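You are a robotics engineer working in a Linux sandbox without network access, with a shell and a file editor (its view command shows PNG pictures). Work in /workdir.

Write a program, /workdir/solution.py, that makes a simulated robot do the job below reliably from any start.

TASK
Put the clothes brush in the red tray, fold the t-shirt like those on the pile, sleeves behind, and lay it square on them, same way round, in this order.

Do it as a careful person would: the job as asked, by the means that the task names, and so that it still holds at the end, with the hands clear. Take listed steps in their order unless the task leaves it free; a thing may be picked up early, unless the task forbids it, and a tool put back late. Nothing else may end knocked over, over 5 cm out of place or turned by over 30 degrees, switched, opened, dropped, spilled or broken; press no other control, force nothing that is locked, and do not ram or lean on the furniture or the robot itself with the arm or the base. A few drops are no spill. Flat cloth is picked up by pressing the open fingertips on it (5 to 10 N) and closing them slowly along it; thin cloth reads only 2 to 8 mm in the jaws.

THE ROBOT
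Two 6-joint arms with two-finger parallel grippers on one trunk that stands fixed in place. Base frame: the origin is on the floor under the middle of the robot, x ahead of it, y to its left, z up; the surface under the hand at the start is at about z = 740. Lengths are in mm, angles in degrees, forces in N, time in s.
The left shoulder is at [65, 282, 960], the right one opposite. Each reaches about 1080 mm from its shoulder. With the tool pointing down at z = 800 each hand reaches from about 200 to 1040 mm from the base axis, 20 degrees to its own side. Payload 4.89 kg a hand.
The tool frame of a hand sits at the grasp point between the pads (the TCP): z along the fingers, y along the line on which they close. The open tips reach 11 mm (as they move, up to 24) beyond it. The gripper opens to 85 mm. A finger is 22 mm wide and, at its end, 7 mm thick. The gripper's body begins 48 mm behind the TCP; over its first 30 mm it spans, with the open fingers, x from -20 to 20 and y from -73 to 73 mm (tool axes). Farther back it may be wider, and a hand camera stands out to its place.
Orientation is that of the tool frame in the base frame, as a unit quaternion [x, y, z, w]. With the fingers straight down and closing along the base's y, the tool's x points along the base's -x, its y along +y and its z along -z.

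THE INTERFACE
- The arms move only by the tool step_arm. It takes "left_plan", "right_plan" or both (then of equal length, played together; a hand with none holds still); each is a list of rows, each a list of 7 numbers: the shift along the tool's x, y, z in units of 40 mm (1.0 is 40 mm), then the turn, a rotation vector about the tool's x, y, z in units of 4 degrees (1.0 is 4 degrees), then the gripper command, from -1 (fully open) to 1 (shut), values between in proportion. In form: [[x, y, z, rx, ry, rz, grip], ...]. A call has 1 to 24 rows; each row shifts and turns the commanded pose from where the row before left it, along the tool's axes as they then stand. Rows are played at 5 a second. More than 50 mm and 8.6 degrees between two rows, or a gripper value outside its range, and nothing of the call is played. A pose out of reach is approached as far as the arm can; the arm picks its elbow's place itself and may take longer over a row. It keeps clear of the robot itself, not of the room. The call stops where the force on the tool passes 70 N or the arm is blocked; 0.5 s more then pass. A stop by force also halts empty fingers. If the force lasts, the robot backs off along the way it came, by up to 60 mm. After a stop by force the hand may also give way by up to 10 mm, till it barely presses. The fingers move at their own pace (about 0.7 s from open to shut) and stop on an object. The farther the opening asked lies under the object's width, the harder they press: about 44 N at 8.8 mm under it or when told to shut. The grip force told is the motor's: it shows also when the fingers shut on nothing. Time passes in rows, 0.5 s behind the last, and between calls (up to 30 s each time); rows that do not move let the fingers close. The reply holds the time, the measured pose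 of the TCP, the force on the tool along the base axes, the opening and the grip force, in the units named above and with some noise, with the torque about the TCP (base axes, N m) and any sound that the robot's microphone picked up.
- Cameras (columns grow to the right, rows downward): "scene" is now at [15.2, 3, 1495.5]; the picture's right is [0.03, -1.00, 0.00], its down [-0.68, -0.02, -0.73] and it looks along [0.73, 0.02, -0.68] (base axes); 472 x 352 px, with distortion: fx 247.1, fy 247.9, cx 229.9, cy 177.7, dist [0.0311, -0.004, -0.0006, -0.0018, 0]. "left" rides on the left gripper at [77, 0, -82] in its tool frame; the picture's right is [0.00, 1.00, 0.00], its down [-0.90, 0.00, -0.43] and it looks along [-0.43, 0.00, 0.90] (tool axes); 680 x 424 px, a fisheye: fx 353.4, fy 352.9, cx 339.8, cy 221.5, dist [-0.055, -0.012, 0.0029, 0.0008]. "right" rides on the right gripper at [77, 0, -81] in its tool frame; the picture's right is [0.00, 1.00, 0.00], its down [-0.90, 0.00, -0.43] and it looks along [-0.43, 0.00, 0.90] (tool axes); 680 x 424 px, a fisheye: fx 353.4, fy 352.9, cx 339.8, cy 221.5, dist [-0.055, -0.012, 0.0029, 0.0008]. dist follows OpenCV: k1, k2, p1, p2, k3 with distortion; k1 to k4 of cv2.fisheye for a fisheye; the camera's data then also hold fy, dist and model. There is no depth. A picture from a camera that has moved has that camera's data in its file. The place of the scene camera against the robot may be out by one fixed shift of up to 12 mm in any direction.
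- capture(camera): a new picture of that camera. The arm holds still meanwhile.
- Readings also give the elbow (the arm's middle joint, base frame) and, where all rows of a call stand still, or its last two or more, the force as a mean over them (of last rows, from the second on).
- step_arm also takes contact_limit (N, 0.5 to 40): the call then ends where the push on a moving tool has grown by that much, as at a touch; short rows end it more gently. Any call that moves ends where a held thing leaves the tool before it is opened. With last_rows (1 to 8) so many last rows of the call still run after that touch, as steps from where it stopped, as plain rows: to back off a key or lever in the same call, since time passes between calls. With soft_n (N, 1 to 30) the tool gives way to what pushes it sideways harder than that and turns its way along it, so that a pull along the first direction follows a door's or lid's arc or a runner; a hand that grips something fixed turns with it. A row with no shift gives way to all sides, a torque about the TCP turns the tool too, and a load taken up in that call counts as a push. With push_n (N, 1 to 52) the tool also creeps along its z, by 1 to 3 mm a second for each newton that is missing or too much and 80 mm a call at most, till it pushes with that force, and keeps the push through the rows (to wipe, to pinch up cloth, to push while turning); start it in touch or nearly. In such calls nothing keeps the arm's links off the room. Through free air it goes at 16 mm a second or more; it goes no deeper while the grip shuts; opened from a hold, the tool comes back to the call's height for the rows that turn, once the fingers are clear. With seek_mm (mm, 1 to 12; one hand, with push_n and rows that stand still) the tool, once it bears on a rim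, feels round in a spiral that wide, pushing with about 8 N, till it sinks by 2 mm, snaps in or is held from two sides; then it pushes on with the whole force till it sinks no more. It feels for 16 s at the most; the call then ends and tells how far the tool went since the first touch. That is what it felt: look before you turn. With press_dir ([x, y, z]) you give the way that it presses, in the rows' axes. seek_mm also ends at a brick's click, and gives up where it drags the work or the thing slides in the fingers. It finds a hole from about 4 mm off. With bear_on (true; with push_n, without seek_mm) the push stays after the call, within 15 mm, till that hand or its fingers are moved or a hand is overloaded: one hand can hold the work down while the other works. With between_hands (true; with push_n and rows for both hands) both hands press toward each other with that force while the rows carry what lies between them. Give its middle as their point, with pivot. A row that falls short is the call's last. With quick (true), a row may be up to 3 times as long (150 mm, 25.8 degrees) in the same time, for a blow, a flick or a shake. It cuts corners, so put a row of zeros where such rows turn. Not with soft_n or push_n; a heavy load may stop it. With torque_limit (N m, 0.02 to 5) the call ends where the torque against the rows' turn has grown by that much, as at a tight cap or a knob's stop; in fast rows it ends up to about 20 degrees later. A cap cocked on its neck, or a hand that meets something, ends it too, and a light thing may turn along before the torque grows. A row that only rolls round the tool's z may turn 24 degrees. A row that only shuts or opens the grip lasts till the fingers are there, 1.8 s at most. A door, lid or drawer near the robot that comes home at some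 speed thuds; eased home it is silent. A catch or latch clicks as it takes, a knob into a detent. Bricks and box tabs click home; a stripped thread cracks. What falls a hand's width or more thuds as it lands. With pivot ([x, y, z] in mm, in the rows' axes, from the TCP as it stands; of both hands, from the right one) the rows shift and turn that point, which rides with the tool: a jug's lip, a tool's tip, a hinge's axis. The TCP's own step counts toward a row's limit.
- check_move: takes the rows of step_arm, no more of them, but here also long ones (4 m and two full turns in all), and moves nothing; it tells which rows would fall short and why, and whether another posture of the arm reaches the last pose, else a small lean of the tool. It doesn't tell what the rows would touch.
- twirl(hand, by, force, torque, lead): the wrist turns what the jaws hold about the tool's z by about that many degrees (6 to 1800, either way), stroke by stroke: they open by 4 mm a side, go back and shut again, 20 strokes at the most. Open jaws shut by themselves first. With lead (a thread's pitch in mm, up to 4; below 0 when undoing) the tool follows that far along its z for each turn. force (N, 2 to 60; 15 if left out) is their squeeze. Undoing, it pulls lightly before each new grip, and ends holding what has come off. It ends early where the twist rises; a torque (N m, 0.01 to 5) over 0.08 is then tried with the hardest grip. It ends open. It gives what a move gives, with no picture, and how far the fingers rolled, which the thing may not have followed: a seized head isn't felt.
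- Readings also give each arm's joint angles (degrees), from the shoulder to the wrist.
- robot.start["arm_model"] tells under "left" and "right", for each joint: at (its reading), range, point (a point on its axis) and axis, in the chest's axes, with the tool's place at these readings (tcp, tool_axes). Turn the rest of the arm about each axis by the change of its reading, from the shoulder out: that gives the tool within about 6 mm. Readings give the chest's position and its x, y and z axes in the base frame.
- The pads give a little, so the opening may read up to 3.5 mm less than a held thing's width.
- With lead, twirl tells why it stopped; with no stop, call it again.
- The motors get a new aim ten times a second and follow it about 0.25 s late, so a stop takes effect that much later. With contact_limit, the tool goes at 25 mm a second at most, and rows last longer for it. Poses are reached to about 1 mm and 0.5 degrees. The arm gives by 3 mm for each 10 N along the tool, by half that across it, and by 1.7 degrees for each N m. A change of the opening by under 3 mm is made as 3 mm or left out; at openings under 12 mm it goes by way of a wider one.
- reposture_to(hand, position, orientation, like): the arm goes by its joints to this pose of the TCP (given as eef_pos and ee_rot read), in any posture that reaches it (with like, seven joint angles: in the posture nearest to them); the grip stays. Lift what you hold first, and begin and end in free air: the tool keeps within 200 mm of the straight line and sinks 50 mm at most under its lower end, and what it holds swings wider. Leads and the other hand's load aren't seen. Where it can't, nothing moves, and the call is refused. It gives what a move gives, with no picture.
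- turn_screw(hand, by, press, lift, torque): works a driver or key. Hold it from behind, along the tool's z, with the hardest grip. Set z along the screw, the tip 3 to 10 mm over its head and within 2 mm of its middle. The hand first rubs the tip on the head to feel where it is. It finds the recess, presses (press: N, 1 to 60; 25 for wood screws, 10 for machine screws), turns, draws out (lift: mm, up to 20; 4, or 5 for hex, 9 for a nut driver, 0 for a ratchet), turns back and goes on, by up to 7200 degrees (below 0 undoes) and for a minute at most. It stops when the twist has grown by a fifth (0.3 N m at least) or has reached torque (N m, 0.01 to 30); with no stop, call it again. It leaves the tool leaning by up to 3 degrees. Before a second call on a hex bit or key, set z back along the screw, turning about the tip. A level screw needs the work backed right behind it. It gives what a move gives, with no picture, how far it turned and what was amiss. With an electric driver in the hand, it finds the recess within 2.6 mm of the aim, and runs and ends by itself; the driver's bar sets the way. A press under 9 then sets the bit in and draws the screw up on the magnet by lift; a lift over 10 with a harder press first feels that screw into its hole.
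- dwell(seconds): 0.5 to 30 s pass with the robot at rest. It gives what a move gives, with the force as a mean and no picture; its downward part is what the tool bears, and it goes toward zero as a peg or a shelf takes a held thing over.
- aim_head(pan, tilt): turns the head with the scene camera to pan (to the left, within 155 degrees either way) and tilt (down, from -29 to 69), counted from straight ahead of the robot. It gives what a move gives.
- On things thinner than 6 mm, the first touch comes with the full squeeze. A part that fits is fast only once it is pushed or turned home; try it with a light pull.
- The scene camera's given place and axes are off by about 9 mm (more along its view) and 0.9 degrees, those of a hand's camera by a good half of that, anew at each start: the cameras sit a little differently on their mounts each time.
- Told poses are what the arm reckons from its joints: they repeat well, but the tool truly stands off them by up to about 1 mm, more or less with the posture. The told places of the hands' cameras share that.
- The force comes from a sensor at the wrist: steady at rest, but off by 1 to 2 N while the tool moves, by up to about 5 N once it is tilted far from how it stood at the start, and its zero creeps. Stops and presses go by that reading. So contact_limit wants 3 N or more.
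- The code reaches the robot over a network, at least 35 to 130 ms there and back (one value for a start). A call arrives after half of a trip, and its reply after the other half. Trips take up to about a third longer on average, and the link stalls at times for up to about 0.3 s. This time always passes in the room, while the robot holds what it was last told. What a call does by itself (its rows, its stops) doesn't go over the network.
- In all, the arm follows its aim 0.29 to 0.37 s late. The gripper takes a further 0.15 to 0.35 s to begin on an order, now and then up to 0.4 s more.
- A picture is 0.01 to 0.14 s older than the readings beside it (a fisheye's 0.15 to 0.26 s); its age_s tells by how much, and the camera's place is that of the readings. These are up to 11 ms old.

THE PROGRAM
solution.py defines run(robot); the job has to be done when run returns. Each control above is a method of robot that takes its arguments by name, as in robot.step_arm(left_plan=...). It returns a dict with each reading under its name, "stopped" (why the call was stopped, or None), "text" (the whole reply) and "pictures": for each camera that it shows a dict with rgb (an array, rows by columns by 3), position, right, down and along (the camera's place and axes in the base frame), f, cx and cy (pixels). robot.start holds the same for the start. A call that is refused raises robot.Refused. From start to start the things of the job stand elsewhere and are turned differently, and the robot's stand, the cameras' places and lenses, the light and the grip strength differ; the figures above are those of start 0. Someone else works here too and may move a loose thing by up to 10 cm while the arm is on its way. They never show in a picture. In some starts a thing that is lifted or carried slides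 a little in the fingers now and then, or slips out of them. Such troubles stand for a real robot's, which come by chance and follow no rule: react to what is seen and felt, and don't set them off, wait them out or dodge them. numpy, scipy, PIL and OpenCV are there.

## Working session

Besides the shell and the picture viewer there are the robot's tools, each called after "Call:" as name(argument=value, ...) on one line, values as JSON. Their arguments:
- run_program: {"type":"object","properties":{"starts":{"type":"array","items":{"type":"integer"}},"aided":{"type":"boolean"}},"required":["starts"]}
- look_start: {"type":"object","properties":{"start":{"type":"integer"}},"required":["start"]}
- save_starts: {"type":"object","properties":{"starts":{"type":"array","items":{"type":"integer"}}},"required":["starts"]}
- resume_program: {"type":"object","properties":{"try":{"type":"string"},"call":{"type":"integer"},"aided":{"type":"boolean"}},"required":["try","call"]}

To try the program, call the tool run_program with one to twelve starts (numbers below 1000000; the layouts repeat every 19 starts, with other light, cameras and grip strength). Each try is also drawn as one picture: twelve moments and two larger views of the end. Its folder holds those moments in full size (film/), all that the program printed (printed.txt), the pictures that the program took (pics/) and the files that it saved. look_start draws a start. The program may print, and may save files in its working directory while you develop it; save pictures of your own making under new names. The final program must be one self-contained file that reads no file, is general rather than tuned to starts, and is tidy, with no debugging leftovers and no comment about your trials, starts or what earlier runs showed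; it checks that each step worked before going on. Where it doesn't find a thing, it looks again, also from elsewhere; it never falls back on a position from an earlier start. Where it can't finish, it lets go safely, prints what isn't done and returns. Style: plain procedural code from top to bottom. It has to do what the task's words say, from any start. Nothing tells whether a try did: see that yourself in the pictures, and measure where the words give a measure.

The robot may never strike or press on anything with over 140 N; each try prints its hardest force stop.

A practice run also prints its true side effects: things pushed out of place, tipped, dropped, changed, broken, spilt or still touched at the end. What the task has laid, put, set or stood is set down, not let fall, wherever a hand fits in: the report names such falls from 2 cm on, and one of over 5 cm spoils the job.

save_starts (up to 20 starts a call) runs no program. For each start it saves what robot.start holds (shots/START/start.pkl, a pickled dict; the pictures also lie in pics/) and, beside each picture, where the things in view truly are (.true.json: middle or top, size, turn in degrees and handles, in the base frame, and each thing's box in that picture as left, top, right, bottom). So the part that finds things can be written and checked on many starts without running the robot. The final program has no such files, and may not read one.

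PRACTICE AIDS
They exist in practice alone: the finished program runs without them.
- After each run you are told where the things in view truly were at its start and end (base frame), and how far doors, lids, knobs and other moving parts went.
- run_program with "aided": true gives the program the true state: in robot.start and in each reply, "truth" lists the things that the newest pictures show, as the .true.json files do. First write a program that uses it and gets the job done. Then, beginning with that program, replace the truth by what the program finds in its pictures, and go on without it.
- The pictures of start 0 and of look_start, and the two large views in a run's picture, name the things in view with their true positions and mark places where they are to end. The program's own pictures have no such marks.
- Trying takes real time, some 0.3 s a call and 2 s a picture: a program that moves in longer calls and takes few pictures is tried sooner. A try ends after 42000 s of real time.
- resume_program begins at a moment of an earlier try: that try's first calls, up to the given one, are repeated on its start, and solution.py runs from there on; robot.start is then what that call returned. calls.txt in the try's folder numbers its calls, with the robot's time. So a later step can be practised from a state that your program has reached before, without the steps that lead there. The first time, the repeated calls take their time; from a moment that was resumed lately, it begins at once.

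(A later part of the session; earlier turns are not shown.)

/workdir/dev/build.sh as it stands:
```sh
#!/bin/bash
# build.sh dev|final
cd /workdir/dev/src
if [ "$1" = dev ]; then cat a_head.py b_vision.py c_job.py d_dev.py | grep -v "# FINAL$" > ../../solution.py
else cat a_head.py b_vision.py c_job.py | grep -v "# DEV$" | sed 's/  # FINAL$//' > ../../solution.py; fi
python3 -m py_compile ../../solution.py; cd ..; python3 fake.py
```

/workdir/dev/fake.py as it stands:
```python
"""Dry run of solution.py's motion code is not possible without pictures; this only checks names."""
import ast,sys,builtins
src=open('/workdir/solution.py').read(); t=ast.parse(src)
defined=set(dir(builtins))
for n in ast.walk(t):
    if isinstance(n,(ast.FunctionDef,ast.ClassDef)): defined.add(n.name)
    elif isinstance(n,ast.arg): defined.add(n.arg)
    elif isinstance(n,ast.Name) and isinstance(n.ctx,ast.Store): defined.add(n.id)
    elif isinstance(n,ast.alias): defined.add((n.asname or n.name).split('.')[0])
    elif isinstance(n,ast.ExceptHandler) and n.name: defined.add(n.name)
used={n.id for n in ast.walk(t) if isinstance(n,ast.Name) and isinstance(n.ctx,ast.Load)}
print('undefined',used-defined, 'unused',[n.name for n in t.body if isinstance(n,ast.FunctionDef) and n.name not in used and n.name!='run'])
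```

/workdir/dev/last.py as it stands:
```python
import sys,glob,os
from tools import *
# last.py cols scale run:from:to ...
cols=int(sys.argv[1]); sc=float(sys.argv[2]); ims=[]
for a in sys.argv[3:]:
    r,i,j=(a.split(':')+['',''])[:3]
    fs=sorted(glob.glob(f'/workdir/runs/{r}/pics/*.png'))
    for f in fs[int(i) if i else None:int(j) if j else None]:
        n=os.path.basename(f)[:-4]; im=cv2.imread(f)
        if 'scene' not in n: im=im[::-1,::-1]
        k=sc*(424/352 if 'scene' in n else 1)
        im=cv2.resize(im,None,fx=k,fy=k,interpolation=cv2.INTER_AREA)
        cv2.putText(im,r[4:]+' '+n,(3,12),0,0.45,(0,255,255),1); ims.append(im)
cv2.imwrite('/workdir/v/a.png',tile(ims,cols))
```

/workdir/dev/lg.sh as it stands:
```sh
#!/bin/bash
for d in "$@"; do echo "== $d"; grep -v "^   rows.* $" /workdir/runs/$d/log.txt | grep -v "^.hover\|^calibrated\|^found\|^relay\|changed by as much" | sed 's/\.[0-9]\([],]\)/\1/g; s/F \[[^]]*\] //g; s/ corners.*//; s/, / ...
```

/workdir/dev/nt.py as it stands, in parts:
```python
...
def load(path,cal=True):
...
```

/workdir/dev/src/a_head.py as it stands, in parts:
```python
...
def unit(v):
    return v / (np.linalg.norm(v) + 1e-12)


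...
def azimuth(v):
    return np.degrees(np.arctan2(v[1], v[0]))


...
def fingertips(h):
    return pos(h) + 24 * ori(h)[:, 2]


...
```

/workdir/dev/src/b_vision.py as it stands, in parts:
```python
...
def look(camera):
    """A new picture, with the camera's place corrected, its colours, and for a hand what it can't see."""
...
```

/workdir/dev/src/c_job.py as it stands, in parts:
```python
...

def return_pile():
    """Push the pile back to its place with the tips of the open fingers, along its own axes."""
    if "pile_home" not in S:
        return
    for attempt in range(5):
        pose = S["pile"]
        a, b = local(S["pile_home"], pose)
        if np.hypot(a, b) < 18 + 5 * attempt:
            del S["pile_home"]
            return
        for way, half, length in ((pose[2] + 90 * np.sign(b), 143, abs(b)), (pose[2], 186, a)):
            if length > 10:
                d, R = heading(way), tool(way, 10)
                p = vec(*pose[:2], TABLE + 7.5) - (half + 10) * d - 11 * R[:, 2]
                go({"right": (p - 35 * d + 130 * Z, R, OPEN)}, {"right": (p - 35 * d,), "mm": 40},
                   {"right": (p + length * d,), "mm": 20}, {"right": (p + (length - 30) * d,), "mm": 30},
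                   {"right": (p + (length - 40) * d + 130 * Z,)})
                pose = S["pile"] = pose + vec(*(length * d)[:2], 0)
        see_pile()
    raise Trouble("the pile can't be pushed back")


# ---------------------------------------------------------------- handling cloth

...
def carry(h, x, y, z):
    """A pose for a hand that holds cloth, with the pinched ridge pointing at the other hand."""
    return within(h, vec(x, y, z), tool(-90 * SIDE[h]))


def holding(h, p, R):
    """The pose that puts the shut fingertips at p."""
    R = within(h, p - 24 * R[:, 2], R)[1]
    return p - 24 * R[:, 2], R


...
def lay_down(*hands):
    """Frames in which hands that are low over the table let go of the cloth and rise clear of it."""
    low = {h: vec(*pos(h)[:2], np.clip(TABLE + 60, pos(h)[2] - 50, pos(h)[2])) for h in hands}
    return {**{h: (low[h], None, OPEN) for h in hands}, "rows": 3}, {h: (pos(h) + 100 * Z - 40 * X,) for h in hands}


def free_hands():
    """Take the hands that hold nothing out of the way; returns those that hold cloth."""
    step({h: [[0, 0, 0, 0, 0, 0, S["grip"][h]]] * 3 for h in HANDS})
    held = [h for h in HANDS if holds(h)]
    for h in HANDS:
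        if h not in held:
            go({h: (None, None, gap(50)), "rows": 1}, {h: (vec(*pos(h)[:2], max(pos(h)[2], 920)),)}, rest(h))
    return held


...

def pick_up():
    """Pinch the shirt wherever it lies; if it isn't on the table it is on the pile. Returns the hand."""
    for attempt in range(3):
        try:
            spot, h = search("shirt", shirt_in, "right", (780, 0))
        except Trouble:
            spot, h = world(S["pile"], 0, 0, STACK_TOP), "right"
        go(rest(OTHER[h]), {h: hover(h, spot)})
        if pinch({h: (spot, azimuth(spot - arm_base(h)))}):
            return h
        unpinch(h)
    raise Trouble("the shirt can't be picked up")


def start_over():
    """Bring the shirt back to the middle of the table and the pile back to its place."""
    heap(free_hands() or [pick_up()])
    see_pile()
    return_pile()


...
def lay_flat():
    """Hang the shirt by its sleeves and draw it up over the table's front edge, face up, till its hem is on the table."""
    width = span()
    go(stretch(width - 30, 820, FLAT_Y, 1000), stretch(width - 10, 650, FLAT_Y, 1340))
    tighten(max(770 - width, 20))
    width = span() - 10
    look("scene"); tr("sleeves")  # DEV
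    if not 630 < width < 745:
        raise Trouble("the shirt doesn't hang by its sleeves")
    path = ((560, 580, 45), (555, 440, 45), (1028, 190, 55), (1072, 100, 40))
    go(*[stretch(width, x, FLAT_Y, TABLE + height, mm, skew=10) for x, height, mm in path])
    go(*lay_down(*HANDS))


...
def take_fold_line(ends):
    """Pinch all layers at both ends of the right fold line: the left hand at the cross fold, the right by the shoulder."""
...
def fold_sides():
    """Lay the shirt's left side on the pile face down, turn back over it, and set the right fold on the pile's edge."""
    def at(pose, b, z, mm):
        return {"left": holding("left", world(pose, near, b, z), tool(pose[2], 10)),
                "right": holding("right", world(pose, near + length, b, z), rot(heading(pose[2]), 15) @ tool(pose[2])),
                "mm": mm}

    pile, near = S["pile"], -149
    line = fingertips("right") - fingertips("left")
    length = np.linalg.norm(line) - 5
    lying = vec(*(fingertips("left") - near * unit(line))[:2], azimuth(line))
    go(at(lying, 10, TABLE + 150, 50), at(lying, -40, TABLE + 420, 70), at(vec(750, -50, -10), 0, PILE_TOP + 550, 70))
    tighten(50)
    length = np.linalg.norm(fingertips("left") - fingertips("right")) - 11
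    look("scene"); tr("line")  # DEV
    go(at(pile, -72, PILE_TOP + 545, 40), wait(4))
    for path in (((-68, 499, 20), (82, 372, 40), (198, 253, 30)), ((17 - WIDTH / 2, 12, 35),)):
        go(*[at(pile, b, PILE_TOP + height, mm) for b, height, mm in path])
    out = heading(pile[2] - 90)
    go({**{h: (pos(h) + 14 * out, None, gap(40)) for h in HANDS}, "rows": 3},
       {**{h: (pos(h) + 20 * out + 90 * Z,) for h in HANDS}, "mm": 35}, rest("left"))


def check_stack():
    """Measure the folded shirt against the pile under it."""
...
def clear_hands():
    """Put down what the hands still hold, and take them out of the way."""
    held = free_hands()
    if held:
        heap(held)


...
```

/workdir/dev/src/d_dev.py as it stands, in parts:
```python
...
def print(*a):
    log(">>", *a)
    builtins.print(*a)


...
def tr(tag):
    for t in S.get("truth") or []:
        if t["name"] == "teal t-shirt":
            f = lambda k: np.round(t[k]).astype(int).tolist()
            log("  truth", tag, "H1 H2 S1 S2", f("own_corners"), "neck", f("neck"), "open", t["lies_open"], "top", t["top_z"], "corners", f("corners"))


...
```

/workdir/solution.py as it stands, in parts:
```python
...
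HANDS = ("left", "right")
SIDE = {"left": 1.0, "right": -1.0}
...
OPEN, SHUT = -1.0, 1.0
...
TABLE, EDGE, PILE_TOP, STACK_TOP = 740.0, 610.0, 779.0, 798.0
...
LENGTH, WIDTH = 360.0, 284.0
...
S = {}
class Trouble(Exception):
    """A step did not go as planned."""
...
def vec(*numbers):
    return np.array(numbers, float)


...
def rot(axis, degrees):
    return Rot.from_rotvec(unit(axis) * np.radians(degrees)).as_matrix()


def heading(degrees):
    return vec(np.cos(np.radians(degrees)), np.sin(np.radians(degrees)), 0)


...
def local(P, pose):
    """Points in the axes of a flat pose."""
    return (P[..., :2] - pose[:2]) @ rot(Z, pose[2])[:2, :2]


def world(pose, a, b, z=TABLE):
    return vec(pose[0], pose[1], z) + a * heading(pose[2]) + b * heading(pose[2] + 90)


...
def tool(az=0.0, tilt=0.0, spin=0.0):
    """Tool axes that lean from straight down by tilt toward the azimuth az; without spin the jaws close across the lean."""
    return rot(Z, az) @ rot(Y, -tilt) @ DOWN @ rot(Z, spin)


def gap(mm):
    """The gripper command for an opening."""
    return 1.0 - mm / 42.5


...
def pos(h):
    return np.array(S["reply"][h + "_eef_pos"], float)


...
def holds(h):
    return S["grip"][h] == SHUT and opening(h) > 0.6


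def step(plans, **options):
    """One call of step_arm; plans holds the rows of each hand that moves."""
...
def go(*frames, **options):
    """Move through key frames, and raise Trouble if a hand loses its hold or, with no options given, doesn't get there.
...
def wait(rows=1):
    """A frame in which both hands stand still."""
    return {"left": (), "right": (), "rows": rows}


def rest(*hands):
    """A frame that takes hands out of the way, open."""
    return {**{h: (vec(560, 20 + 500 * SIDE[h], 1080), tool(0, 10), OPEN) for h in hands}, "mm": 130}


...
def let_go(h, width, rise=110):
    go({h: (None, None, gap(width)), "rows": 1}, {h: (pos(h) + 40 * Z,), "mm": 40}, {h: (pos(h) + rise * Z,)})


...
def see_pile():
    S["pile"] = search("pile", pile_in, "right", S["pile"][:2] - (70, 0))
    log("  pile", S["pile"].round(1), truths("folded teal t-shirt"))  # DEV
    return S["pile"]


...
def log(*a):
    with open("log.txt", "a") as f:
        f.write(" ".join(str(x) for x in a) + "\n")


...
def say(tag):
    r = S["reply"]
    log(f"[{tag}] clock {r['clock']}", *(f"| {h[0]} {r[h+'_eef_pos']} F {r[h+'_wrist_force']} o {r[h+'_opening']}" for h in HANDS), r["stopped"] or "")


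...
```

View /workdir/v/a.png

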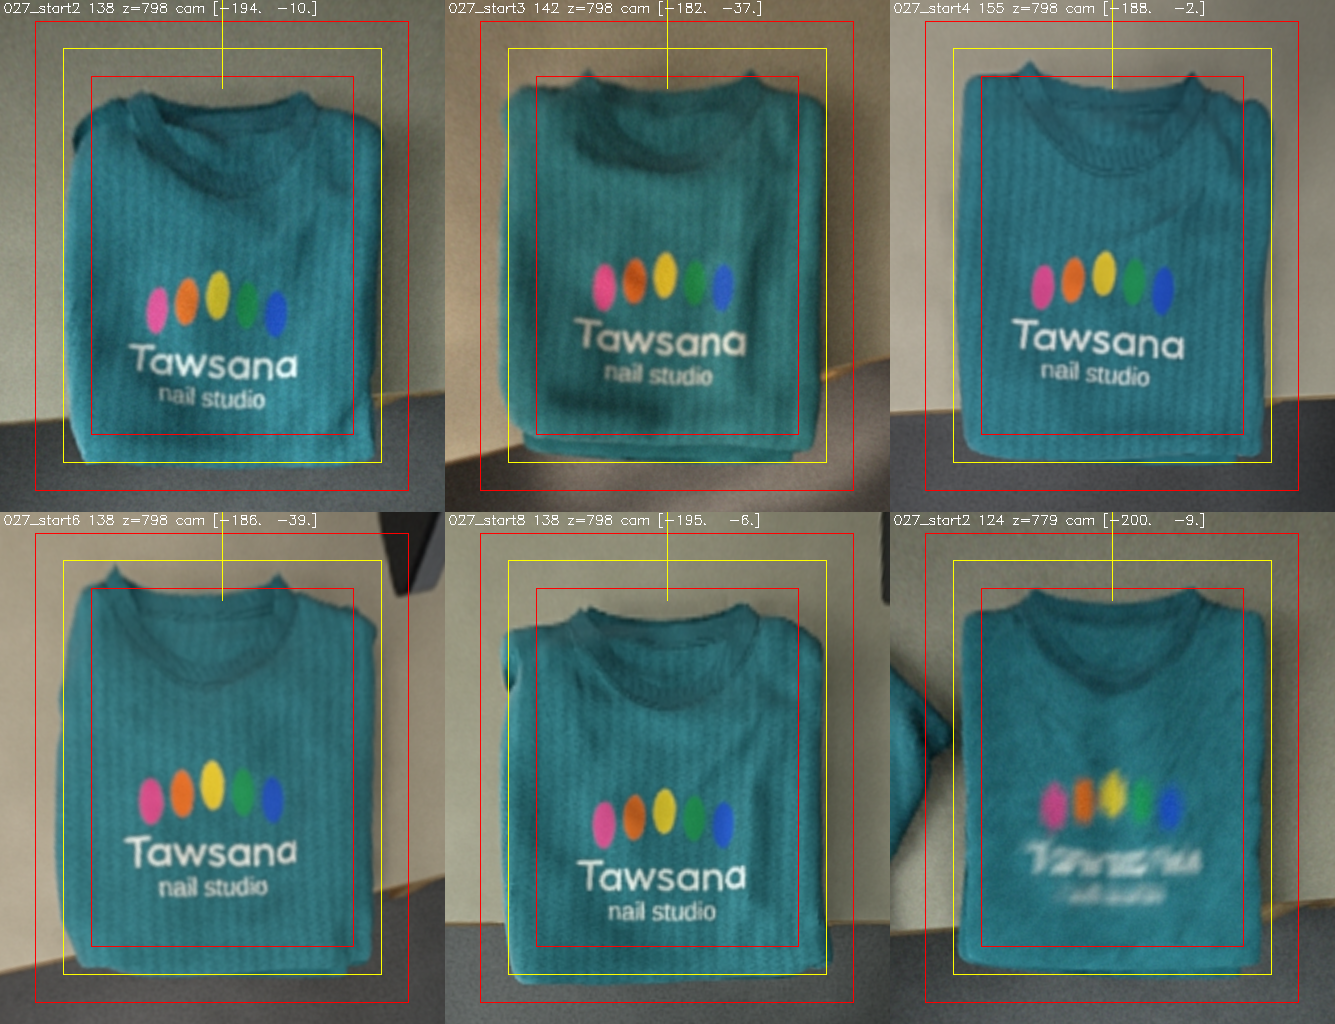

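```bash
cd /workdir/dev; sed -n '/^14[2-7]/p' ../runs/027_start3/calls.txt | cut -c1-330; echo; tail -14 ../runs/027_start5/calls.txt | cut -c1-260; echo; grep -A22 "STEP fold_sides" ../runs/027_start5/log.txt | cut -c1-220; ls ../runs/027_start3/film ../runs/027_start3; python3 last.py 2 1.0 027_start5:-1:
```

```text
192 404.4 s step_arm
193 404.6 s capture
194 408.2 s step_arm
195 413.6 s step_arm
196 417.0 s step_arm
197 419.9 s step_arm
198 420.1 s capture
199 421.5 s step_arm
200 423.4 s step_arm
201 425.0 s step_arm
202 426.1 s step_arm
203 428.1 s step_arm
204 430.9 s step_arm
205 431.1 s capture

STEP fold_sides clock 398.9 real 3663
   rows 10 quick True clock 402.7 miss 5 
   rows 5 quick False clock 404.4 miss 11 stopped in row 5 (left hand): the force on the tool changed by as much as was asked; the commanded pose now lies on the row's line, as far along as the tool got
[taut 269] clock 404.4 | l [586.9, -15.8, 1349.4] F [1.8, 0.1, -0.6] o 5.5 | r [848.0, -80.5, 1341.2] F [-3.0, 0.7, -0.7] o 3.9 stopped in row 5 (left hand): the force on the tool changed by as much as was asked; the com
  truth line H1 H2 S1 S2 [[794, -123, 938], [866, -78, 1247], [775, -70, 1149], [776, -13, 841]] neck [914, -72, 1190] open 0.09 top 1348.0 corners [[924, -79, 1120], [931, -73, 1268], [600, 59, 956], [579, -55, 1271]]
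   rows 14 quick False clock 408.2 miss 1 
   rows 18 quick False clock 413.6 miss 1 
   rows 12 quick False clock 417.0 miss 3 
   rows 14 quick True clock 419.9 miss 988 
>> The shirt isn't done yet: a hand fell short.
[TROUBLE] clock 419.9 | l [619.5, -449.8, 900.2] F [-1.0, 0.7, 1.3] o 85.1 | r [882.6, -393.6, 904.9] F [-1.0, -0.1, -0.1] o 40.0 
  truth trouble H1 H2 S1 S2 [[809, -278, 781], [858, -291, 781], [748, -232, 788], [773, -293, 780]] neck [898, -225, 781] open 0.3 top 837.0 corners [[618, -457, 792], [919, -370, 783], [844, -107, 794], [548, -206, 815
>> Giving up: dev limit.
STEP clear_hands clock 419.9 real 3932
   rows 10 quick True clock 423.4 miss 988 
STEP return_pile clock 423.4 real 3934
   rows 21 quick True clock 425.0 miss 57 
STEP return_tray clock 425.0 real 3935
   rows 3 quick True clock 426.1 miss 308 
STEP clear_hands clock 426.1 real 3935
   rows 10 quick True clock 430.9 miss 919 
  truth end H1 H2 S1 S2 [[809, -278, 781], [858, -291, 781], [748, -232, 788], [773, -293, 780]] neck [898, -225, 781] open 0.3 top 837.0 corners [[618, -457, 792], [919, -370, 783], [844, -107, 794], [548, -206, 815]]
>> Not done: the shirt isn't neatly folded on the pile; the hands aren't clear (a hand fell short); the pile isn't back in its place (a hand fell short); the tray isn't back in its place (a hand fell short); the hands ar
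../runs/027_start3:
calls.txt
film
film.png
log.txt
pics
printed.txt
solution.py
tools.txt

../runs/027_start3/film:
00_0s.png
01_16s.png
02_41s.png
03_59s.png
04_77s.png
05_100s.png
06_119s.png
07_151s.png
08_171s.png
09_203s.png
10_249s.png
11_264s.png
```

View /workdir/runs/027_start5/film.png

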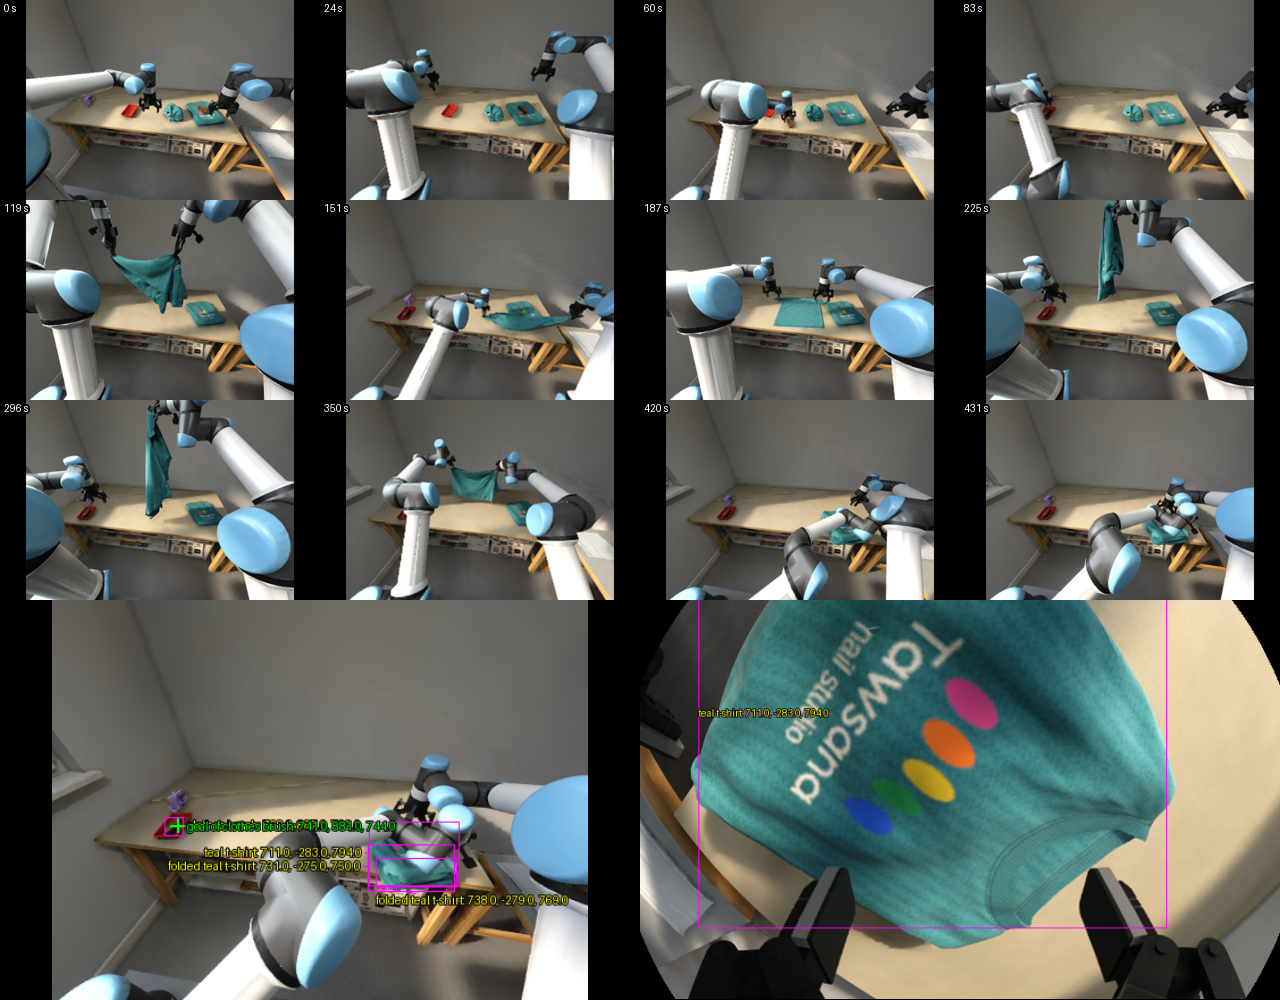

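```bash
cd /workdir/dev; python3 - <<'EOF'
import json,glob
for s in range(19):
    seen={}
    for f in glob.glob(f'/workdir/shots/{s}/pics/*.true.json'):
        d=json.load(open(f))
        for t in (d if isinstance(d,list) else d.get('things',d)):
            if isinstance(t,dict) and (t['name'] not in seen or t.get('centre',[0,0,0])[2]>seen[t['name']].get('centre',[0,0,0])[2]): seen[t['name']]=t
    f=lambda n:(seen[n]['centre'][:2],(seen[n]['yaw']+180)%180-90) if n in seen else None
    print(s,'pile',f('folded teal t-shirt'),'brush',f('clothes brush'),'tray',f('red tray'),'shirt',seen.get('teal t-shirt',{}).get('centre'))
print(seen['folded teal t-shirt'])
EOF
cat kin.py | head -40
```

```text
0 pile ([922.0, -371.0], -4.0) brush ([912.0, -353.0], 10.0) tray ([804.0, 438.0], -7.0) shirt [847.0, -29.0, 784.0]
1 pile None brush ([908.0, -324.0], 8.0) tray ([840.0, 417.0], -19.0) shirt [847.0, -29.0, 784.0]
2 pile ([922.0, -326.0], -4.0) brush ([912.0, -307.0], 10.0) tray ([822.0, 452.0], 17.0) shirt [893.0, -12.0, 784.0]
3 pile ([899.0, -389.0], -12.0) brush ([892.0, -370.0], 1.0) tray None shirt [893.0, -12.0, 784.0]
4 pile None brush ([821.0, -383.0], 12.0) tray ([802.0, 452.0], 4.0) shirt [847.0, -28.0, 784.0]
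5 pile None brush ([922.0, -325.0], 33.0) tray None shirt [847.0, -29.0, 784.0]
6 pile ([934.0, -341.0], -12.0) brush ([927.0, -321.0], 2.0) tray ([797.0, 445.0], 5.0) shirt [893.0, -12.0, 784.0]
7 pile ([902.0, -419.0], 7.0) brush ([889.0, -403.0], 20.0) tray ([831.0, 446.0], 15.0) shirt [847.0, -29.0, 784.0]
8 pile None brush ([851.0, -322.0], 15.0) tray None shirt [893.0, -12.0, 784.0]
9 pile ([856.0, -357.0], -7.0) brush ([847.0, -338.0], 7.0) tray None shirt [893.0, -12.0, 784.0]
10 pile None brush ([892.0, -305.0], 32.0) tray ([798.0, 432.0], -22.0) shirt [847.0, -29.0, 784.0]
11 pile ([883.0, -366.0], 11.0) brush ([868.0, -351.0], 25.0) tray ([790.0, 432.0], 19.0) shirt [893.0, -12.0, 784.0]
12 pile None brush ([909.0, -356.0], 29.0) tray ([786.0, 422.0], -9.0) shirt [893.0, -12.0, 784.0]
13 pile ([870.0, -379.0], 10.0) brush ([856.0, -364.0], 24.0) tray ([831.0, 427.0], -17.0) shirt [893.0, -12.0, 784.0]
14 pile ([901.0, -404.0], 13.0) brush ([887.0, -389.0], 26.0) tray None shirt [847.0, -29.0, 784.0]
15 pile None brush ([945.0, -343.0], -2.0) tray ([806.0, 443.0], 19.0) shirt [847.0, -29.0, 784.0]
16 pile ([946.0, -362.0], 13.0) brush ([931.0, -347.0], 27.0) tray ([815.0, 425.0], 14.0) shirt [847.0, -29.0, 784.0]
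17 pile ([926.0, -373.0], 8.0) brush ([912.0, -358.0], 22.0) tray ([829.0, 437.0], -2.0) shirt [893.0, -12.0, 784.0]
18 pile None brush ([851.0, -396.0], 5.0) tray ([785.0, 425.0], -26.0) shirt [893.0, -12.0, 784.0]
exec(open('/workdir/solution.py').read())
import builtins; print=builtins.print
np.set_printoptions(suppress=True, linewidth=200)
def show(h,q,R,*_):
    j,m=arm_joints(h,q,R); print(h,np.round(q),'tilt',round(np.degrees(np.arccos(np.clip(-R[2,2],-1,1)))),j.round(),round(m),'cam',R[:,0].round(1))
def chk(h,*p): show(h,*carry(h,*p))Traceback (most recent call last):
  File "<stdin>", line 10, in <module>
KeyError: 'folded teal t-shirt'
```

```bash
cd /workdir/dev; python3 - <<'EOF'
p='src/c_job.py'; s=open(p).read()
old=s[s.index('def free_hands():'):s.index('def pick_up():')]
new='''def withdraw(h):
    """Frames that raise a hand clear of the things and draw it over to its own side, under the other arm."""
    p = vec(*pos(h)[:2], max(pos(h)[2], 900))
    return {h: (p,)}, {h: (vec(p[0], SIDE[h] * max(SIDE[h] * p[1], 100), p[2]),)}


def free_hands():
    """Leave the cloth in one hand at most and take the empty hands out of the way; returns the hand that holds it."""
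    go(wait(3), contact_limit=40)
    holder = "right" if holds("right") else "left" if holds("left") else None
    for h in HANDS:
        if h == holder:
            go(*withdraw(h))
        else:
            go({h: (None, None, gap(50)), "rows": 3}, *withdraw(h), rest(h))
    return holder


def heap(h):
    """Let the shirt down in the middle of the table from the hand that holds it."""
    halfway = 0.5 * (pos(h) + vec(720, 140, 0))
    go({h: carry(h, *halfway[:2], max(pos(h)[2], 1150))}, {h: carry(h, 720, 140, 1570)}, {h: (), "rows": 3},
       {h: carry(h, 770, 120, 1450)}, {h: carry(h, 900, 80, 850)})
    go(*lay_down(h), rest(h))


'''
new=new.replace('''    go(wait(3), contact_limit=40)
''','''    step({h: [[0, 0, 0, 0, 0, 0, S["grip"][h]]] * 3 for h in HANDS})
''')
s=s.replace(old,new)
s=s.replace("heap(free_hands() or [pick_up()])","heap(free_hands() or pick_up())")
s=s.replace('''    held = free_hands()
    if held:
        heap(held)''','''    holder = free_hands()
    if holder:
        heap(holder)''')
s=s.replace('''       {**{h: (pos(h) + 20 * out + 90 * Z,) for h in HANDS}, "mm": 35}, rest("left"))
''','''       {**{h: (pos(h) + 20 * out + 70 * Z,) for h in HANDS}, "mm": 35}, {"right": (pos("right") + 260 * Z,)})
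    go(*withdraw("left"), rest("left"))
''')
old=s[s.index('def return_pile():'):s.index('# ---------------------------------------------------------------- handling cloth')]
new='''def push_pile(way, half, length):
    """Push the pile by its lowest shirt with the tips of the open fingers."""
    d, R = heading(way), tool(way, 16)
    p = vec(*S["pile"][:2], TABLE + 15) - (half + 10) * d - 11 * R[:, 2]
    go({"right": (p - 35 * d + 130 * Z, R, OPEN)}, {"right": (p - 35 * d,), "mm": 40}, {"right": (p + length * d,), "mm": 20},
       {"right": (p + (length - 30) * d,), "mm": 30}, {"right": (p + (length - 40) * d + 130 * Z,)})
    S["pile"] = S["pile"] + length * d


def return_pile():
    """Push the pile back to its place along its own axes."""
    if "pile_home" not in S:
        return
    for attempt in range(6):
        a, b = local(S["pile_home"], S["pile"])
        if np.hypot(a, b) < 18 + 4 * attempt:
            del S["pile_home"]
            return
        try:
            if abs(b) > 10:
                push_pile(S["pile"][2] + 90 * np.sign(b), 143, abs(b))
            if a > 10:
                push_pile(S["pile"][2], 186, a + 5)
        except Trouble as trouble:
            print(f"Looking at the pile again: {trouble}.")
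            let_go("right", 85)
        see_pile()
    raise Trouble("the pile can't be pushed back")


'''
s=s.replace(old,new)
s=s.replace("(1028, 190, 55), (1072, 100, 40))","(1022, 190, 55), (1066, 100, 40))")
open(p,'w').write(s)
EOF
cat > exp.sh <<'EOF'
#!/bin/bash
cd /workdir/dev; ./build.sh dev >/dev/null; cat $1 >> ../solution.py; python3 -m py_compile ../solution.py; python3 fake.py
EOF
chmod +x exp.sh
cat > x1.py <<'EOF'

def run(robot):
    global PILE_TOP
    S.update(robot=robot, reply=robot.start, grip={h: OPEN for h in HANDS}, mount={})
    PILE_TOP = 779 + 45
    def at(pose, b, z, mm):
        return {"left": holding("left", world(pose, near, b, z), tool(pose[2], 10)),
                "right": holding("right", world(pose, near + length, b, z), rot(heading(pose[2]), 15) @ tool(pose[2])),
                "mm": mm}
    near, length = -149, 245
    for k, pile in enumerate((vec(733,-279,17), vec(733,-310,20), vec(733,-310,-17), vec(733,-200,20), vec(733,-200,-17),vec(733,-310,20))):
        try:
            go(rest(*HANDS))
            go(at(vec(750, -50, -10), 0, PILE_TOP + 550, 130))
            go(at(pile, -72, PILE_TOP + 545, 40), wait(4))
            for path in (((-68, 499, 20), (82, 372, 40), (198, 253, 30)), ((17 - WIDTH / 2, 12, 35),)):
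                go(*[at(pile, b, PILE_TOP + height, mm) for b, height, mm in path])
            say(f"down {pile}"); log(S["reply"]["left_elbow"], S["reply"]["right_elbow"])
            out = heading(pile[2] - 90)
            if k == 5:
                free_hands(); say("freed"); continue
            go({**{h: (pos(h) + 14 * out, None, gap(40)) for h in HANDS}, "rows": 3},
               {**{h: (pos(h) + 20 * out + 70 * Z,) for h in HANDS}, "mm": 35}, {"right": (pos("right") + 260 * Z,)})
            go(*withdraw("left"), rest("left"))
            say("out")
        except Trouble as t:
            log("TROUBLE", t, S["reply"]["text"][:600])
            try: free_hands()
            except Trouble as t: log("again", t, S["reply"]["text"][:600])
EOF
./exp.sh x1.py
```

```text
undefined set() unused []
```

Call:
run_program(starts=[16], aided=true)

```text
start 16: the program ran to its end; ended at 142 s after 43 calls; force stops 0; side effects: none; picture: runs/028_start16/film.png
truly, at the start (base frame, mm): clothes brush middle [931.0, -347.0, 795.0], turned -63.0 degrees; tee caddy top [815.0, 425.0, 744.0], turned -76.0 degrees; teal t-shirt middle [847.0, -29.0, 784.0], its own corners (two of the hem, then the upper outer ends) [[855.0, -122.0, 743.0], [829.0, -18.0, 742.0], [972.0, -109.0, 752.0], [788.0, -97.0, 741.0]], the middle of its top edge [879.0, 81.0, 744.0], 12% lying open; red tray middle [815.0, 425.0, 757.0], turned -76.0 degrees; folded teal t-shirt middle [946.0, -362.0, 769.0], turned -77.0 degrees; folded teal t-shirt middle [939.0, -358.0, 750.0], turned -80.0 degrees
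truly, at the end (base frame, mm): clothes brush middle [931.0, -347.0, 795.0], turned -63.0 degrees; tee caddy top [815.0, 425.0, 744.0], turned -76.0 degrees; teal t-shirt middle [847.0, -29.0, 784.0], its own corners (two of the hem, then the upper outer ends) [[855.0, -122.0, 743.0], [829.0, -18.0, 742.0], [972.0, -109.0, 752.0], [788.0, -97.0, 741.0]], the middle of its top edge [879.0, 81.0, 744.0], 12% lying open; red tray middle [815.0, 425.0, 757.0], turned -76.0 degrees
```

```bash
cd /workdir/dev; cut -c1-420 ../runs/028_start16/log.txt | sed 's/F \[[^]]*\] //g' | awk '!/^   rows/ || $8>5' | head -50
```

```text
[down [ 733. -279.   17.]] clock 17.0 | l [615.4, -431.7, 853.1] o 85.1 | r [863.2, -376.1, 857.1] o 85.1 
[312.0, 101.1, 1085.0] [393.1, -475.1, 1219.0]
[out] clock 23.2 | l [558.3, 518.9, 1082.3] o 85.1 | r [863.7, -374.6, 1117.8] o 40.3 
[down [ 733. -310.   20.]] clock 41.1 | l [621.5, -461.4, 845.9] o 85.1 | r [868.3, -397.9, 857.8] o 85.1 
[317.9, 88.9, 1028.0] [397.0, -484.0, 1210.9]
[out] clock 47.9 | l [559.7, 519.9, 1076.9] o 85.1 | r [868.7, -397.8, 1117.7] o 40.0 
[down [ 733. -310.  -17.]] clock 62.5 | l [550.3, -384.0, 860.2] o 85.1 | r [787.4, -464.6, 859.2] o 85.1 
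[300.1, 104.0, 1112.8] [313.1, -501.1, 1291.2]
[out] clock 69.3 | l [557.9, 521.5, 1075.6] o 85.1 | r [788.8, -464.5, 1117.9] o 40.0 
[down [ 733. -200.   20.]] clock 84.6 | l [628.3, -362.7, 857.0] o 85.1 | r [867.6, -289.9, 857.4] o 85.1 
[321.9, 118.0, 1103.0] [403.9, -440.1, 1209.0]
[out] clock 91.6 | l [561.6, 519.5, 1079.1] o 85.1 | r [868.3, -291.3, 1116.1] o 40.0 
[down [ 733. -200.  -17.]] clock 108.6 | l [550.7, -273.3, 858.1] o 85.1 | r [786.9, -353.5, 858.2] o 85.1 
[286.0, 167.0, 1216.1] [319.1, -459.8, 1295.0]
[out] clock 114.9 | l [561.3, 519.8, 1079.7] o 85.1 | r [787.3, -352.7, 1117.7] o 39.6 
[down [ 733. -310.   20.]] clock 133.1 | l [620.9, -462.6, 846.7] o 85.1 | r [867.8, -401.1, 860.7] o 85.1 
[318.0, 89.2, 1027.0] [395.9, -485.1, 1211.9]
[freed] clock 141.9 | l [560.4, 518.7, 1081.7] o 85.1 | r [558.3, -478.4, 1079.1] o 85.1 
```

```bash
cd /workdir/dev; for s in 2 3 4 6 8; do echo "== $s"; grep "calibrated" ../runs/027_start$s/log.txt | cut -c1-60; sed -n '/STEP fetch_pile/,/STEP clear_hands/p' ../runs/027_start$s/log.txt | grep "pinch\|taut\|truth line" | sed 's/F \[[^]]*\] //g; s/stopped.*//; s/corners.*//' | cut -c1-170; done; sed -n '122,139p' ../runs/027_start2/calls.txt | tr '\n' ';'
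```

```text
== 2
calibrated right [   1.8   -4.4    3.1    0.2   -0.1   -0.1 
calibrated left [ -0.3  -4.6   5.2   0.3   0.3   0.2 822.9 4
  pinch {'left': (array([643.,  72., 740.]), -4), 'right': (array([879.,  55., 740.]), -4)}
[pinched] clock 193.7 | l [637.9, 73.0, 770.5] o 7.2 | r [878.1, 55.5, 768.7] o 6.5 
[taut 242] clock 198.0 | l [594.4, -19.3, 1348.4] o 6.8 | r [830.0, -75.2, 1340.8] o 5.9 
  truth line H1 H2 S1 S2 [[877, -86, 927], [879, -80, 1262], [754, -70, 1148], [790, -33, 845]] neck [909, -63, 1210] open 0.07 top 1345.0 
== 3
calibrated right [   2.5   -5.4   15.7   -0.3    0.6   -0.3 
calibrated left [ -0.4   0.2   5.6  -0.4  -0.3  -0.5 840.8 4
  pinch {'left': (array([641.,  70., 740.]), -3), 'right': (array([882.,  57., 740.]), -3)}
[pinched] clock 192.4 | l [635.9, 68.7, 770.8] o 3.3 | r [880.2, 58.3, 768.5] o 7.3 
  pinch {'left': (array([641.,  70., 740.]), -3)}
[pinched] clock 203.4 | l [635.5, 70.0, 769.7] o 7.9 | r [880.0, 58.4, 768.5] o 7.3 
[taut 258] clock 207.8 | l [589.3, -20.1, 1347.6] o 6.8 | r [841.2, -75.4, 1342.9] o 6.8 
  truth line H1 H2 S1 S2 [[885, -87, 935], [887, -84, 1263], [772, -78, 1147], [794, -27, 846]] neck [915, -69, 1206] open 0.08 top 1346.0 
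== 4
calibrated right [   2.3   -0.2    8.7   -0.2    0.1   -0.3 
calibrated left [  1.2   6.9  -1.4  -0.3   0.3   0.1 803.2 4
  pinch {'left': (array([638.,  68., 740.]), -3), 'right': (array([887.,  54., 740.]), -3)}
[pinched] clock 227.2 | l [633.8, 67.2, 769.4] o 5.2 | r [883.8, 53.7, 769.1] o 6.7 
[taut 259] clock 232.4 | l [591.6, -20.9, 1347.1] o 4.9 | r [843.6, -79.0, 1342.1] o 6.4 
  truth line H1 H2 S1 S2 [[867, -101, 919], [893, -83, 1284], [777, -74, 1154], [802, -19, 837]] neck [918, -69, 1194] open 0.08 top 1347.0 
== 6
calibrated right [  -1.4    3.3   -3.7   -0.4    0.3    0.  
calibrated left [ -1.6  -0.5  13.5   0.    0.5   0.1 797.5 4
  pinch {'left': (array([626.,  76., 740.]), -4), 'right': (array([874.,  58., 740.]), -4)}
[pinched] clock 183.3 | l [621.4, 75.4, 767.8] o 5.3 | r [871.6, 58.6, 770.9] o 7.1 
[taut 265] clock 187.6 | l [586.2, -22.9, 1346.8] o 5.3 | r [845.0, -81.2, 1341.7] o 6.8 
  truth line H1 H2 S1 S2 [[846, -138, 941], [886, -78, 1291], [797, -84, 1158], [780, 2, 839]] neck [914, -73, 1181] open 0.09 top 1346.0 
== 8
calibrated right [  -4.9   -0.7    5.    -0.3    0.2   -0.1 
calibrated left [ -2.5   2.    1.2  -0.6   0.3  -0.4 789.7 4
  pinch {'left': (array([644.,  69., 740.]), -3), 'right': (array([877.,  56., 740.]), -3)}
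[pinched] clock 184.7 | l [640.0, 69.5, 770.0] o 6.1 | r [874.3, 56.3, 769.2] o 7.7 
[taut 242] clock 189.8 | l [589.7, -16.7, 1348.9] o 6.1 | r [824.8, -73.5, 1342.7] o 7.0 
  truth line H1 H2 S1 S2 [[867, -62, 921], [886, -75, 1255], [757, -69, 1142], [775, -23, 844]] neck [901, -54, 1203] open 0.07 top 1345.0 
122 236.4 s step_arm;123 236.5 s capture;124 239.1 s step_arm;125 240.7 s step_arm;126 242.3 s step_arm;127 244.8 s step_arm;128 247.3 s step_arm;129 249.4 s step_arm;130 249.6 s capture;131 250.9 s step_arm;132 251.0 s capture;133 252.6 s step_arm;134 255.0 s step_arm;135 257.4 s step_arm;136 257.5 s capture;
```

```bash
cd /workdir/dev; awk '$2>178 && $2<222' ../runs/027_start2/calls.txt | tr '\n' ';'; grep calibrated ../runs/027_start2/log.txt; sed -n '/STEP fetch_pile/,/STEP clear_hands/p' ../runs/027_start2/log.txt | grep rows | cut -c1-60 | tr '\n' ';'
```

```text
96 178.2 s step_arm;97 181.8 s step_arm;98 182.8 s step_arm;99 184.4 s step_arm;100 184.5 s capture;101 186.7 s step_arm;102 189.1 s step_arm;103 193.7 s step_arm;104 196.6 s step_arm;105 198.0 s step_arm;106 198.1 s capture;107 201.1 s step_arm;108 204.7 s step_arm;109 207.9 s step_arm;110 211.5 s step_arm;111 213.1 s step_arm;112 213.3 s capture;113 214.8 s step_arm;114 217.4 s step_arm;115 219.7 s step_arm;calibrated right [   1.8   -4.4    3.1    0.2   -0.1   -0.1  912.6 -307.3    8.3    1.2   -1.5] cost 183.7 [203, 136, 258, 139, 105]
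calibrated left [ -0.3  -4.6   5.2   0.3   0.3   0.2 822.9 452.5  17.7   3.1  -0.7] cost 44.0 [440, 281, 422, 284, 233]
   rows 4 quick True clock 173.4 miss 2 ;   rows 4 quick True clock 175.1 miss 1 ;   rows 9 quick True clock 178.2 miss 1 ;   rows 14 quick False clock 181.8 miss 6 ;   rows 4 quick True clock 184.4 miss 1 ;   rows 5 quick True clock 186.7 miss 1 ;   rows 4 quick True clock 189.1 miss 1 ;   rows 10 quick True clock 196.6 miss 6 ;   rows 5 quick False clock 198.0 miss 18 stopped in row 4 (;   rows 11 quick False clock 201.1 miss 1 ;   rows 14 quick False clock 204.7 miss 2 ;   rows 12 quick False clock 207.9 miss 2 ;   rows 14 quick True clock 211.5 miss 7 ;   rows 4 quick True clock 213.1 miss 1 ;
```

```bash
cd /workdir/dev; python3 - <<'EOF'
p='src/c_job.py'; s=open(p).read()
s=s.replace('''        return {"left": holding("left", world(pose, near, b, z), tool(pose[2], 10)),
                "right": holding("right", world(pose, near + length, b, z), rot(heading(pose[2]), 15) @ tool(pose[2])),
                "mm": mm}

    pile, near = S["pile"], -149
    line = fingertips("right") - fingertips("left")
    length = np.linalg.norm(line) - 5
    lying = vec(*(fingertips("left") - near * unit(line))[:2], azimuth(line))
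''','''        axes = {"left": tool(pose[2], 10), "right": rot(heading(pose[2]), 15) @ tool(pose[2])}
        return {**{h: holding(h, world(pose, middle - SIDE[h] * length / 2, b, z), axes[h]) for h in HANDS}, "mm": mm}

    pile, middle = S["pile"], -31
    line = fingertips("right") - fingertips("left")
    length = np.linalg.norm(line) - 5
    lying = vec(*(fingertips("left") + line / 2 - middle * unit(line))[:2], azimuth(line))
''')
open(p,'w').write(s)
EOF
cat > xr.py <<'EOF'

def resume(robot):
    S.update(robot=robot, reply=robot.start, grip={h: OPEN for h in HANDS},
             mount={"right": vec(1.8, -4.4, 3.1, 0.2, -0.1, -0.1), "left": vec(-0.3, -4.6, 5.2, 0.3, 0.3, 0.2)},
             pile=vec(731.3, -246.7, -5), pile_home=vec(917.5, -326.4, -4.9))
    return {"left": vec(643, 72, 740), "right": vec(879, 55, 740)}

def side_views():
    p = S["pile"]
    go({"left": (world(p, 0, 400, 1000), tool(p[2] - 90, 45), OPEN), "right": (world(p, 0, -200, 1100), tool(p[2] + 60, 30), OPEN)},
       {"left": (world(p, 0, 260, 880), tool(p[2] - 90, 50), OPEN), "right": (world(p, 0, -260, 880), tool(p[2] + 90, 50), OPEN)}, wait(2))
    look("left"); look("right"); tr("side")
    go({h: (pos(h) + 150 * Z,) for h in HANDS})
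EOF
cat xr.py - > x2.py <<'EOF'

def run(robot):
    ends = resume(robot)
    take_fold_line(ends)
    fold_sides()
    try: check_stack()
    except Trouble as t: log(t)
    side_views()
EOF
./exp.sh x2.py
```

```text
undefined set() unused []
```

Call:
resume_program(try="027_start2", call=100, aided=true)

```text
start 2: the program ran to its end; ended at 225 s after 17 calls; force stops 0; side effects: tee pile was pushed out of place; tee caddy was pushed out of place; picture: runs/029_start2/film.png
truly, at the start (base frame, mm): clothes brush middle [912.0, -307.0, 795.0], turned -80.0 degrees; tee caddy top [822.0, 452.0, 744.0], turned -73.0 degrees; teal t-shirt middle [893.0, -12.0, 784.0], its own corners (two of the hem, then the upper outer ends) [[885.0, 82.0, 743.0], [911.0, -23.0, 742.0], [767.0, 68.0, 752.0], [952.0, 57.0, 741.0]], the middle of its top edge [861.0, -121.0, 744.0], 12% lying open; folded teal t-shirt middle [922.0, -326.0, 769.0], turned -94.0 degrees; folded teal t-shirt middle [916.0, -320.0, 750.0], turned -97.0 degrees; red tray middle [822.0, 452.0, 757.0], turned -73.0 degrees
truly, at the end (base frame, mm): clothes brush middle [739.0, 887.0, 760.0], turned -79.0 degrees; teal t-shirt middle [708.0, -240.0, 790.0], its own corners (two of the hem, then the upper outer ends) [[846.0, -239.0, 781.0], [832.0, -315.0, 783.0], [754.0, -194.0, 789.0], [757.0, -288.0, 780.0]], the middle of its top edge [882.0, -259.0, 781.0], 29% lying open; folded teal t-shirt middle [736.0, -248.0, 769.0], turned -94.0 degrees; folded teal t-shirt middle [731.0, -242.0, 750.0], turned -97.0 degrees; face cloth middle [638.0, -803.0, 743.0], its own corners [[740.0, -681.0, 744.0], [523.0, -698.0, 743.0], [539.0, -917.0, 743.0], [756.0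, -900.0, 743.0]], 100% lying open
The shirt lies folded on the pile: 5 mm off centre, 0 degrees askew, edges up to 8 mm out.
```

```bash
cd /workdir/dev; grep -v "^   rows" ../runs/029_start2/log.txt | sed 's/F \[[^]]*\] //g; s/stopped.*//' | cut -c1-240; python3 last.py 2 1.0 029_start2:-4:
```

```text
  pinch {'left': (array([643.,  72., 740.]), -4), 'right': (array([879.,  55., 740.]), -4)}
[pinched] clock 196.8 | l [637.1, 71.8, 770.1] o 6.5 | r [876.5, 55.9, 769.2] o 6.5 
[taut 243] clock 201.9 | l [596.3, -19.8, 1348.7] o 5.9 | r [833.0, -75.3, 1341.5] o 5.9 
  truth line H1 H2 S1 S2 [[866, -93, 925], [871, -75, 1261], [767, -76, 1144], [792, -22, 845]] neck [909, -73, 1206] open 0.08 top 1345.0 corners [[927, -73, 1285], [929, -70, 1131], [584, 28, 946], [577, -49, 1264]]
  truth stack H1 H2 S1 S2 [[846, -239, 781], [832, -315, 783], [754, -194, 789], [757, -288, 780]] neck [882, -259, 781] open 0.29 top 823.0 corners [[851, -402, 784], [876, -114, 803], [557, -102, 806], [542, -367, 793]]
  dots 5 (697-240j) scale 1.0 error 0.9
  stack: left 148.0 150.0 right 140.0 142.0 near 184.0 186.0 far 156.0 shift [-5.  4.] turn 0.4
>> The shirt lies folded on the pile: 5 mm off centre, 0 degrees askew, edges up to 8 mm out.
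  truth side H1 H2 S1 S2 [[846, -239, 781], [832, -315, 783], [754, -194, 789], [757, -288, 780]] neck [882, -259, 781] open 0.29 top 823.0 corners [[851, -402, 784], [876, -114, 803], [557, -102, 806], [542, -367, 793]]
```

View /workdir/v/a.png

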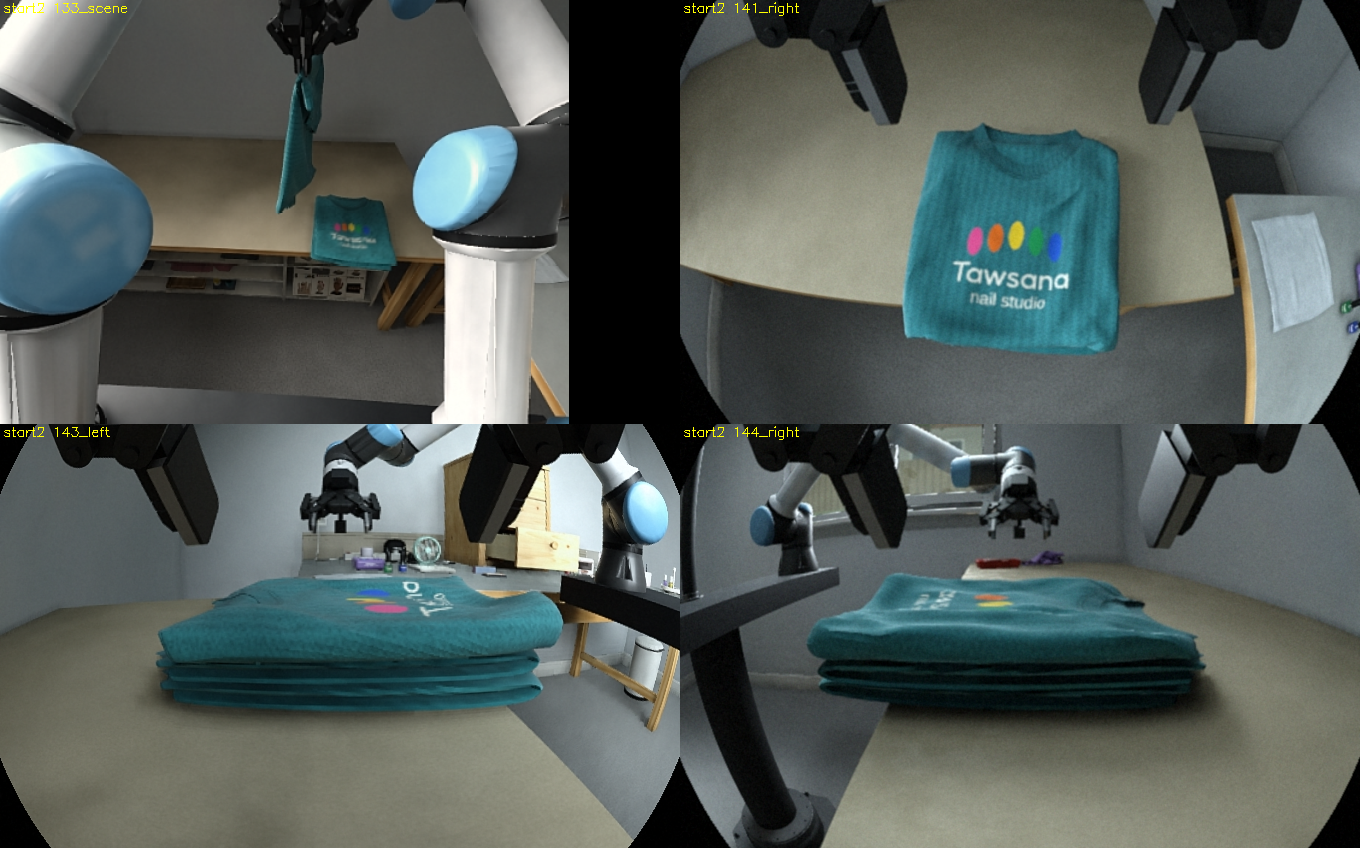

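```bash
cd /workdir/dev; cat xr.py - > x2.py <<'EOF'

def top(tag):
    look("scene")
    t = [t for t in S["truth"] if t["name"] == "teal t-shirt"][0]
    log("  TOP", tag, t["top_z"], t["centre"], [np.append(local(np.array(c), S["pile"]), c[2]).round().tolist() for c in t["corners"]])

def run(robot):
    ends = resume(robot)
    take_fold_line(ends)
    fold_sides()
    top("laid")
    p = S["pile"]
    go(rest("right"))
    for a, b, f in ((-125, 120, 15), (-10, 120, 15), (90, 120, 15)):
        q = world(p, a, b, PILE_TOP)
        go({"left": (q + 90 * Z, tool(p[2] - 90), OPEN)}, {"left": (q + 28 * Z,), "mm": 25})
        go({"left": (), "rows": 5}, push_n=f)
        say("pressed")
        go({"left": (q + 90 * Z,), "mm": 30})
        top(f"pat {a}")
    go(wait(10)); top("later")
    go(rest("left"))
    try: check_stack()
    except Trouble as t: log(t)
    side_views()
EOF
./exp.sh x2.py
```

```text
undefined set() unused []
```

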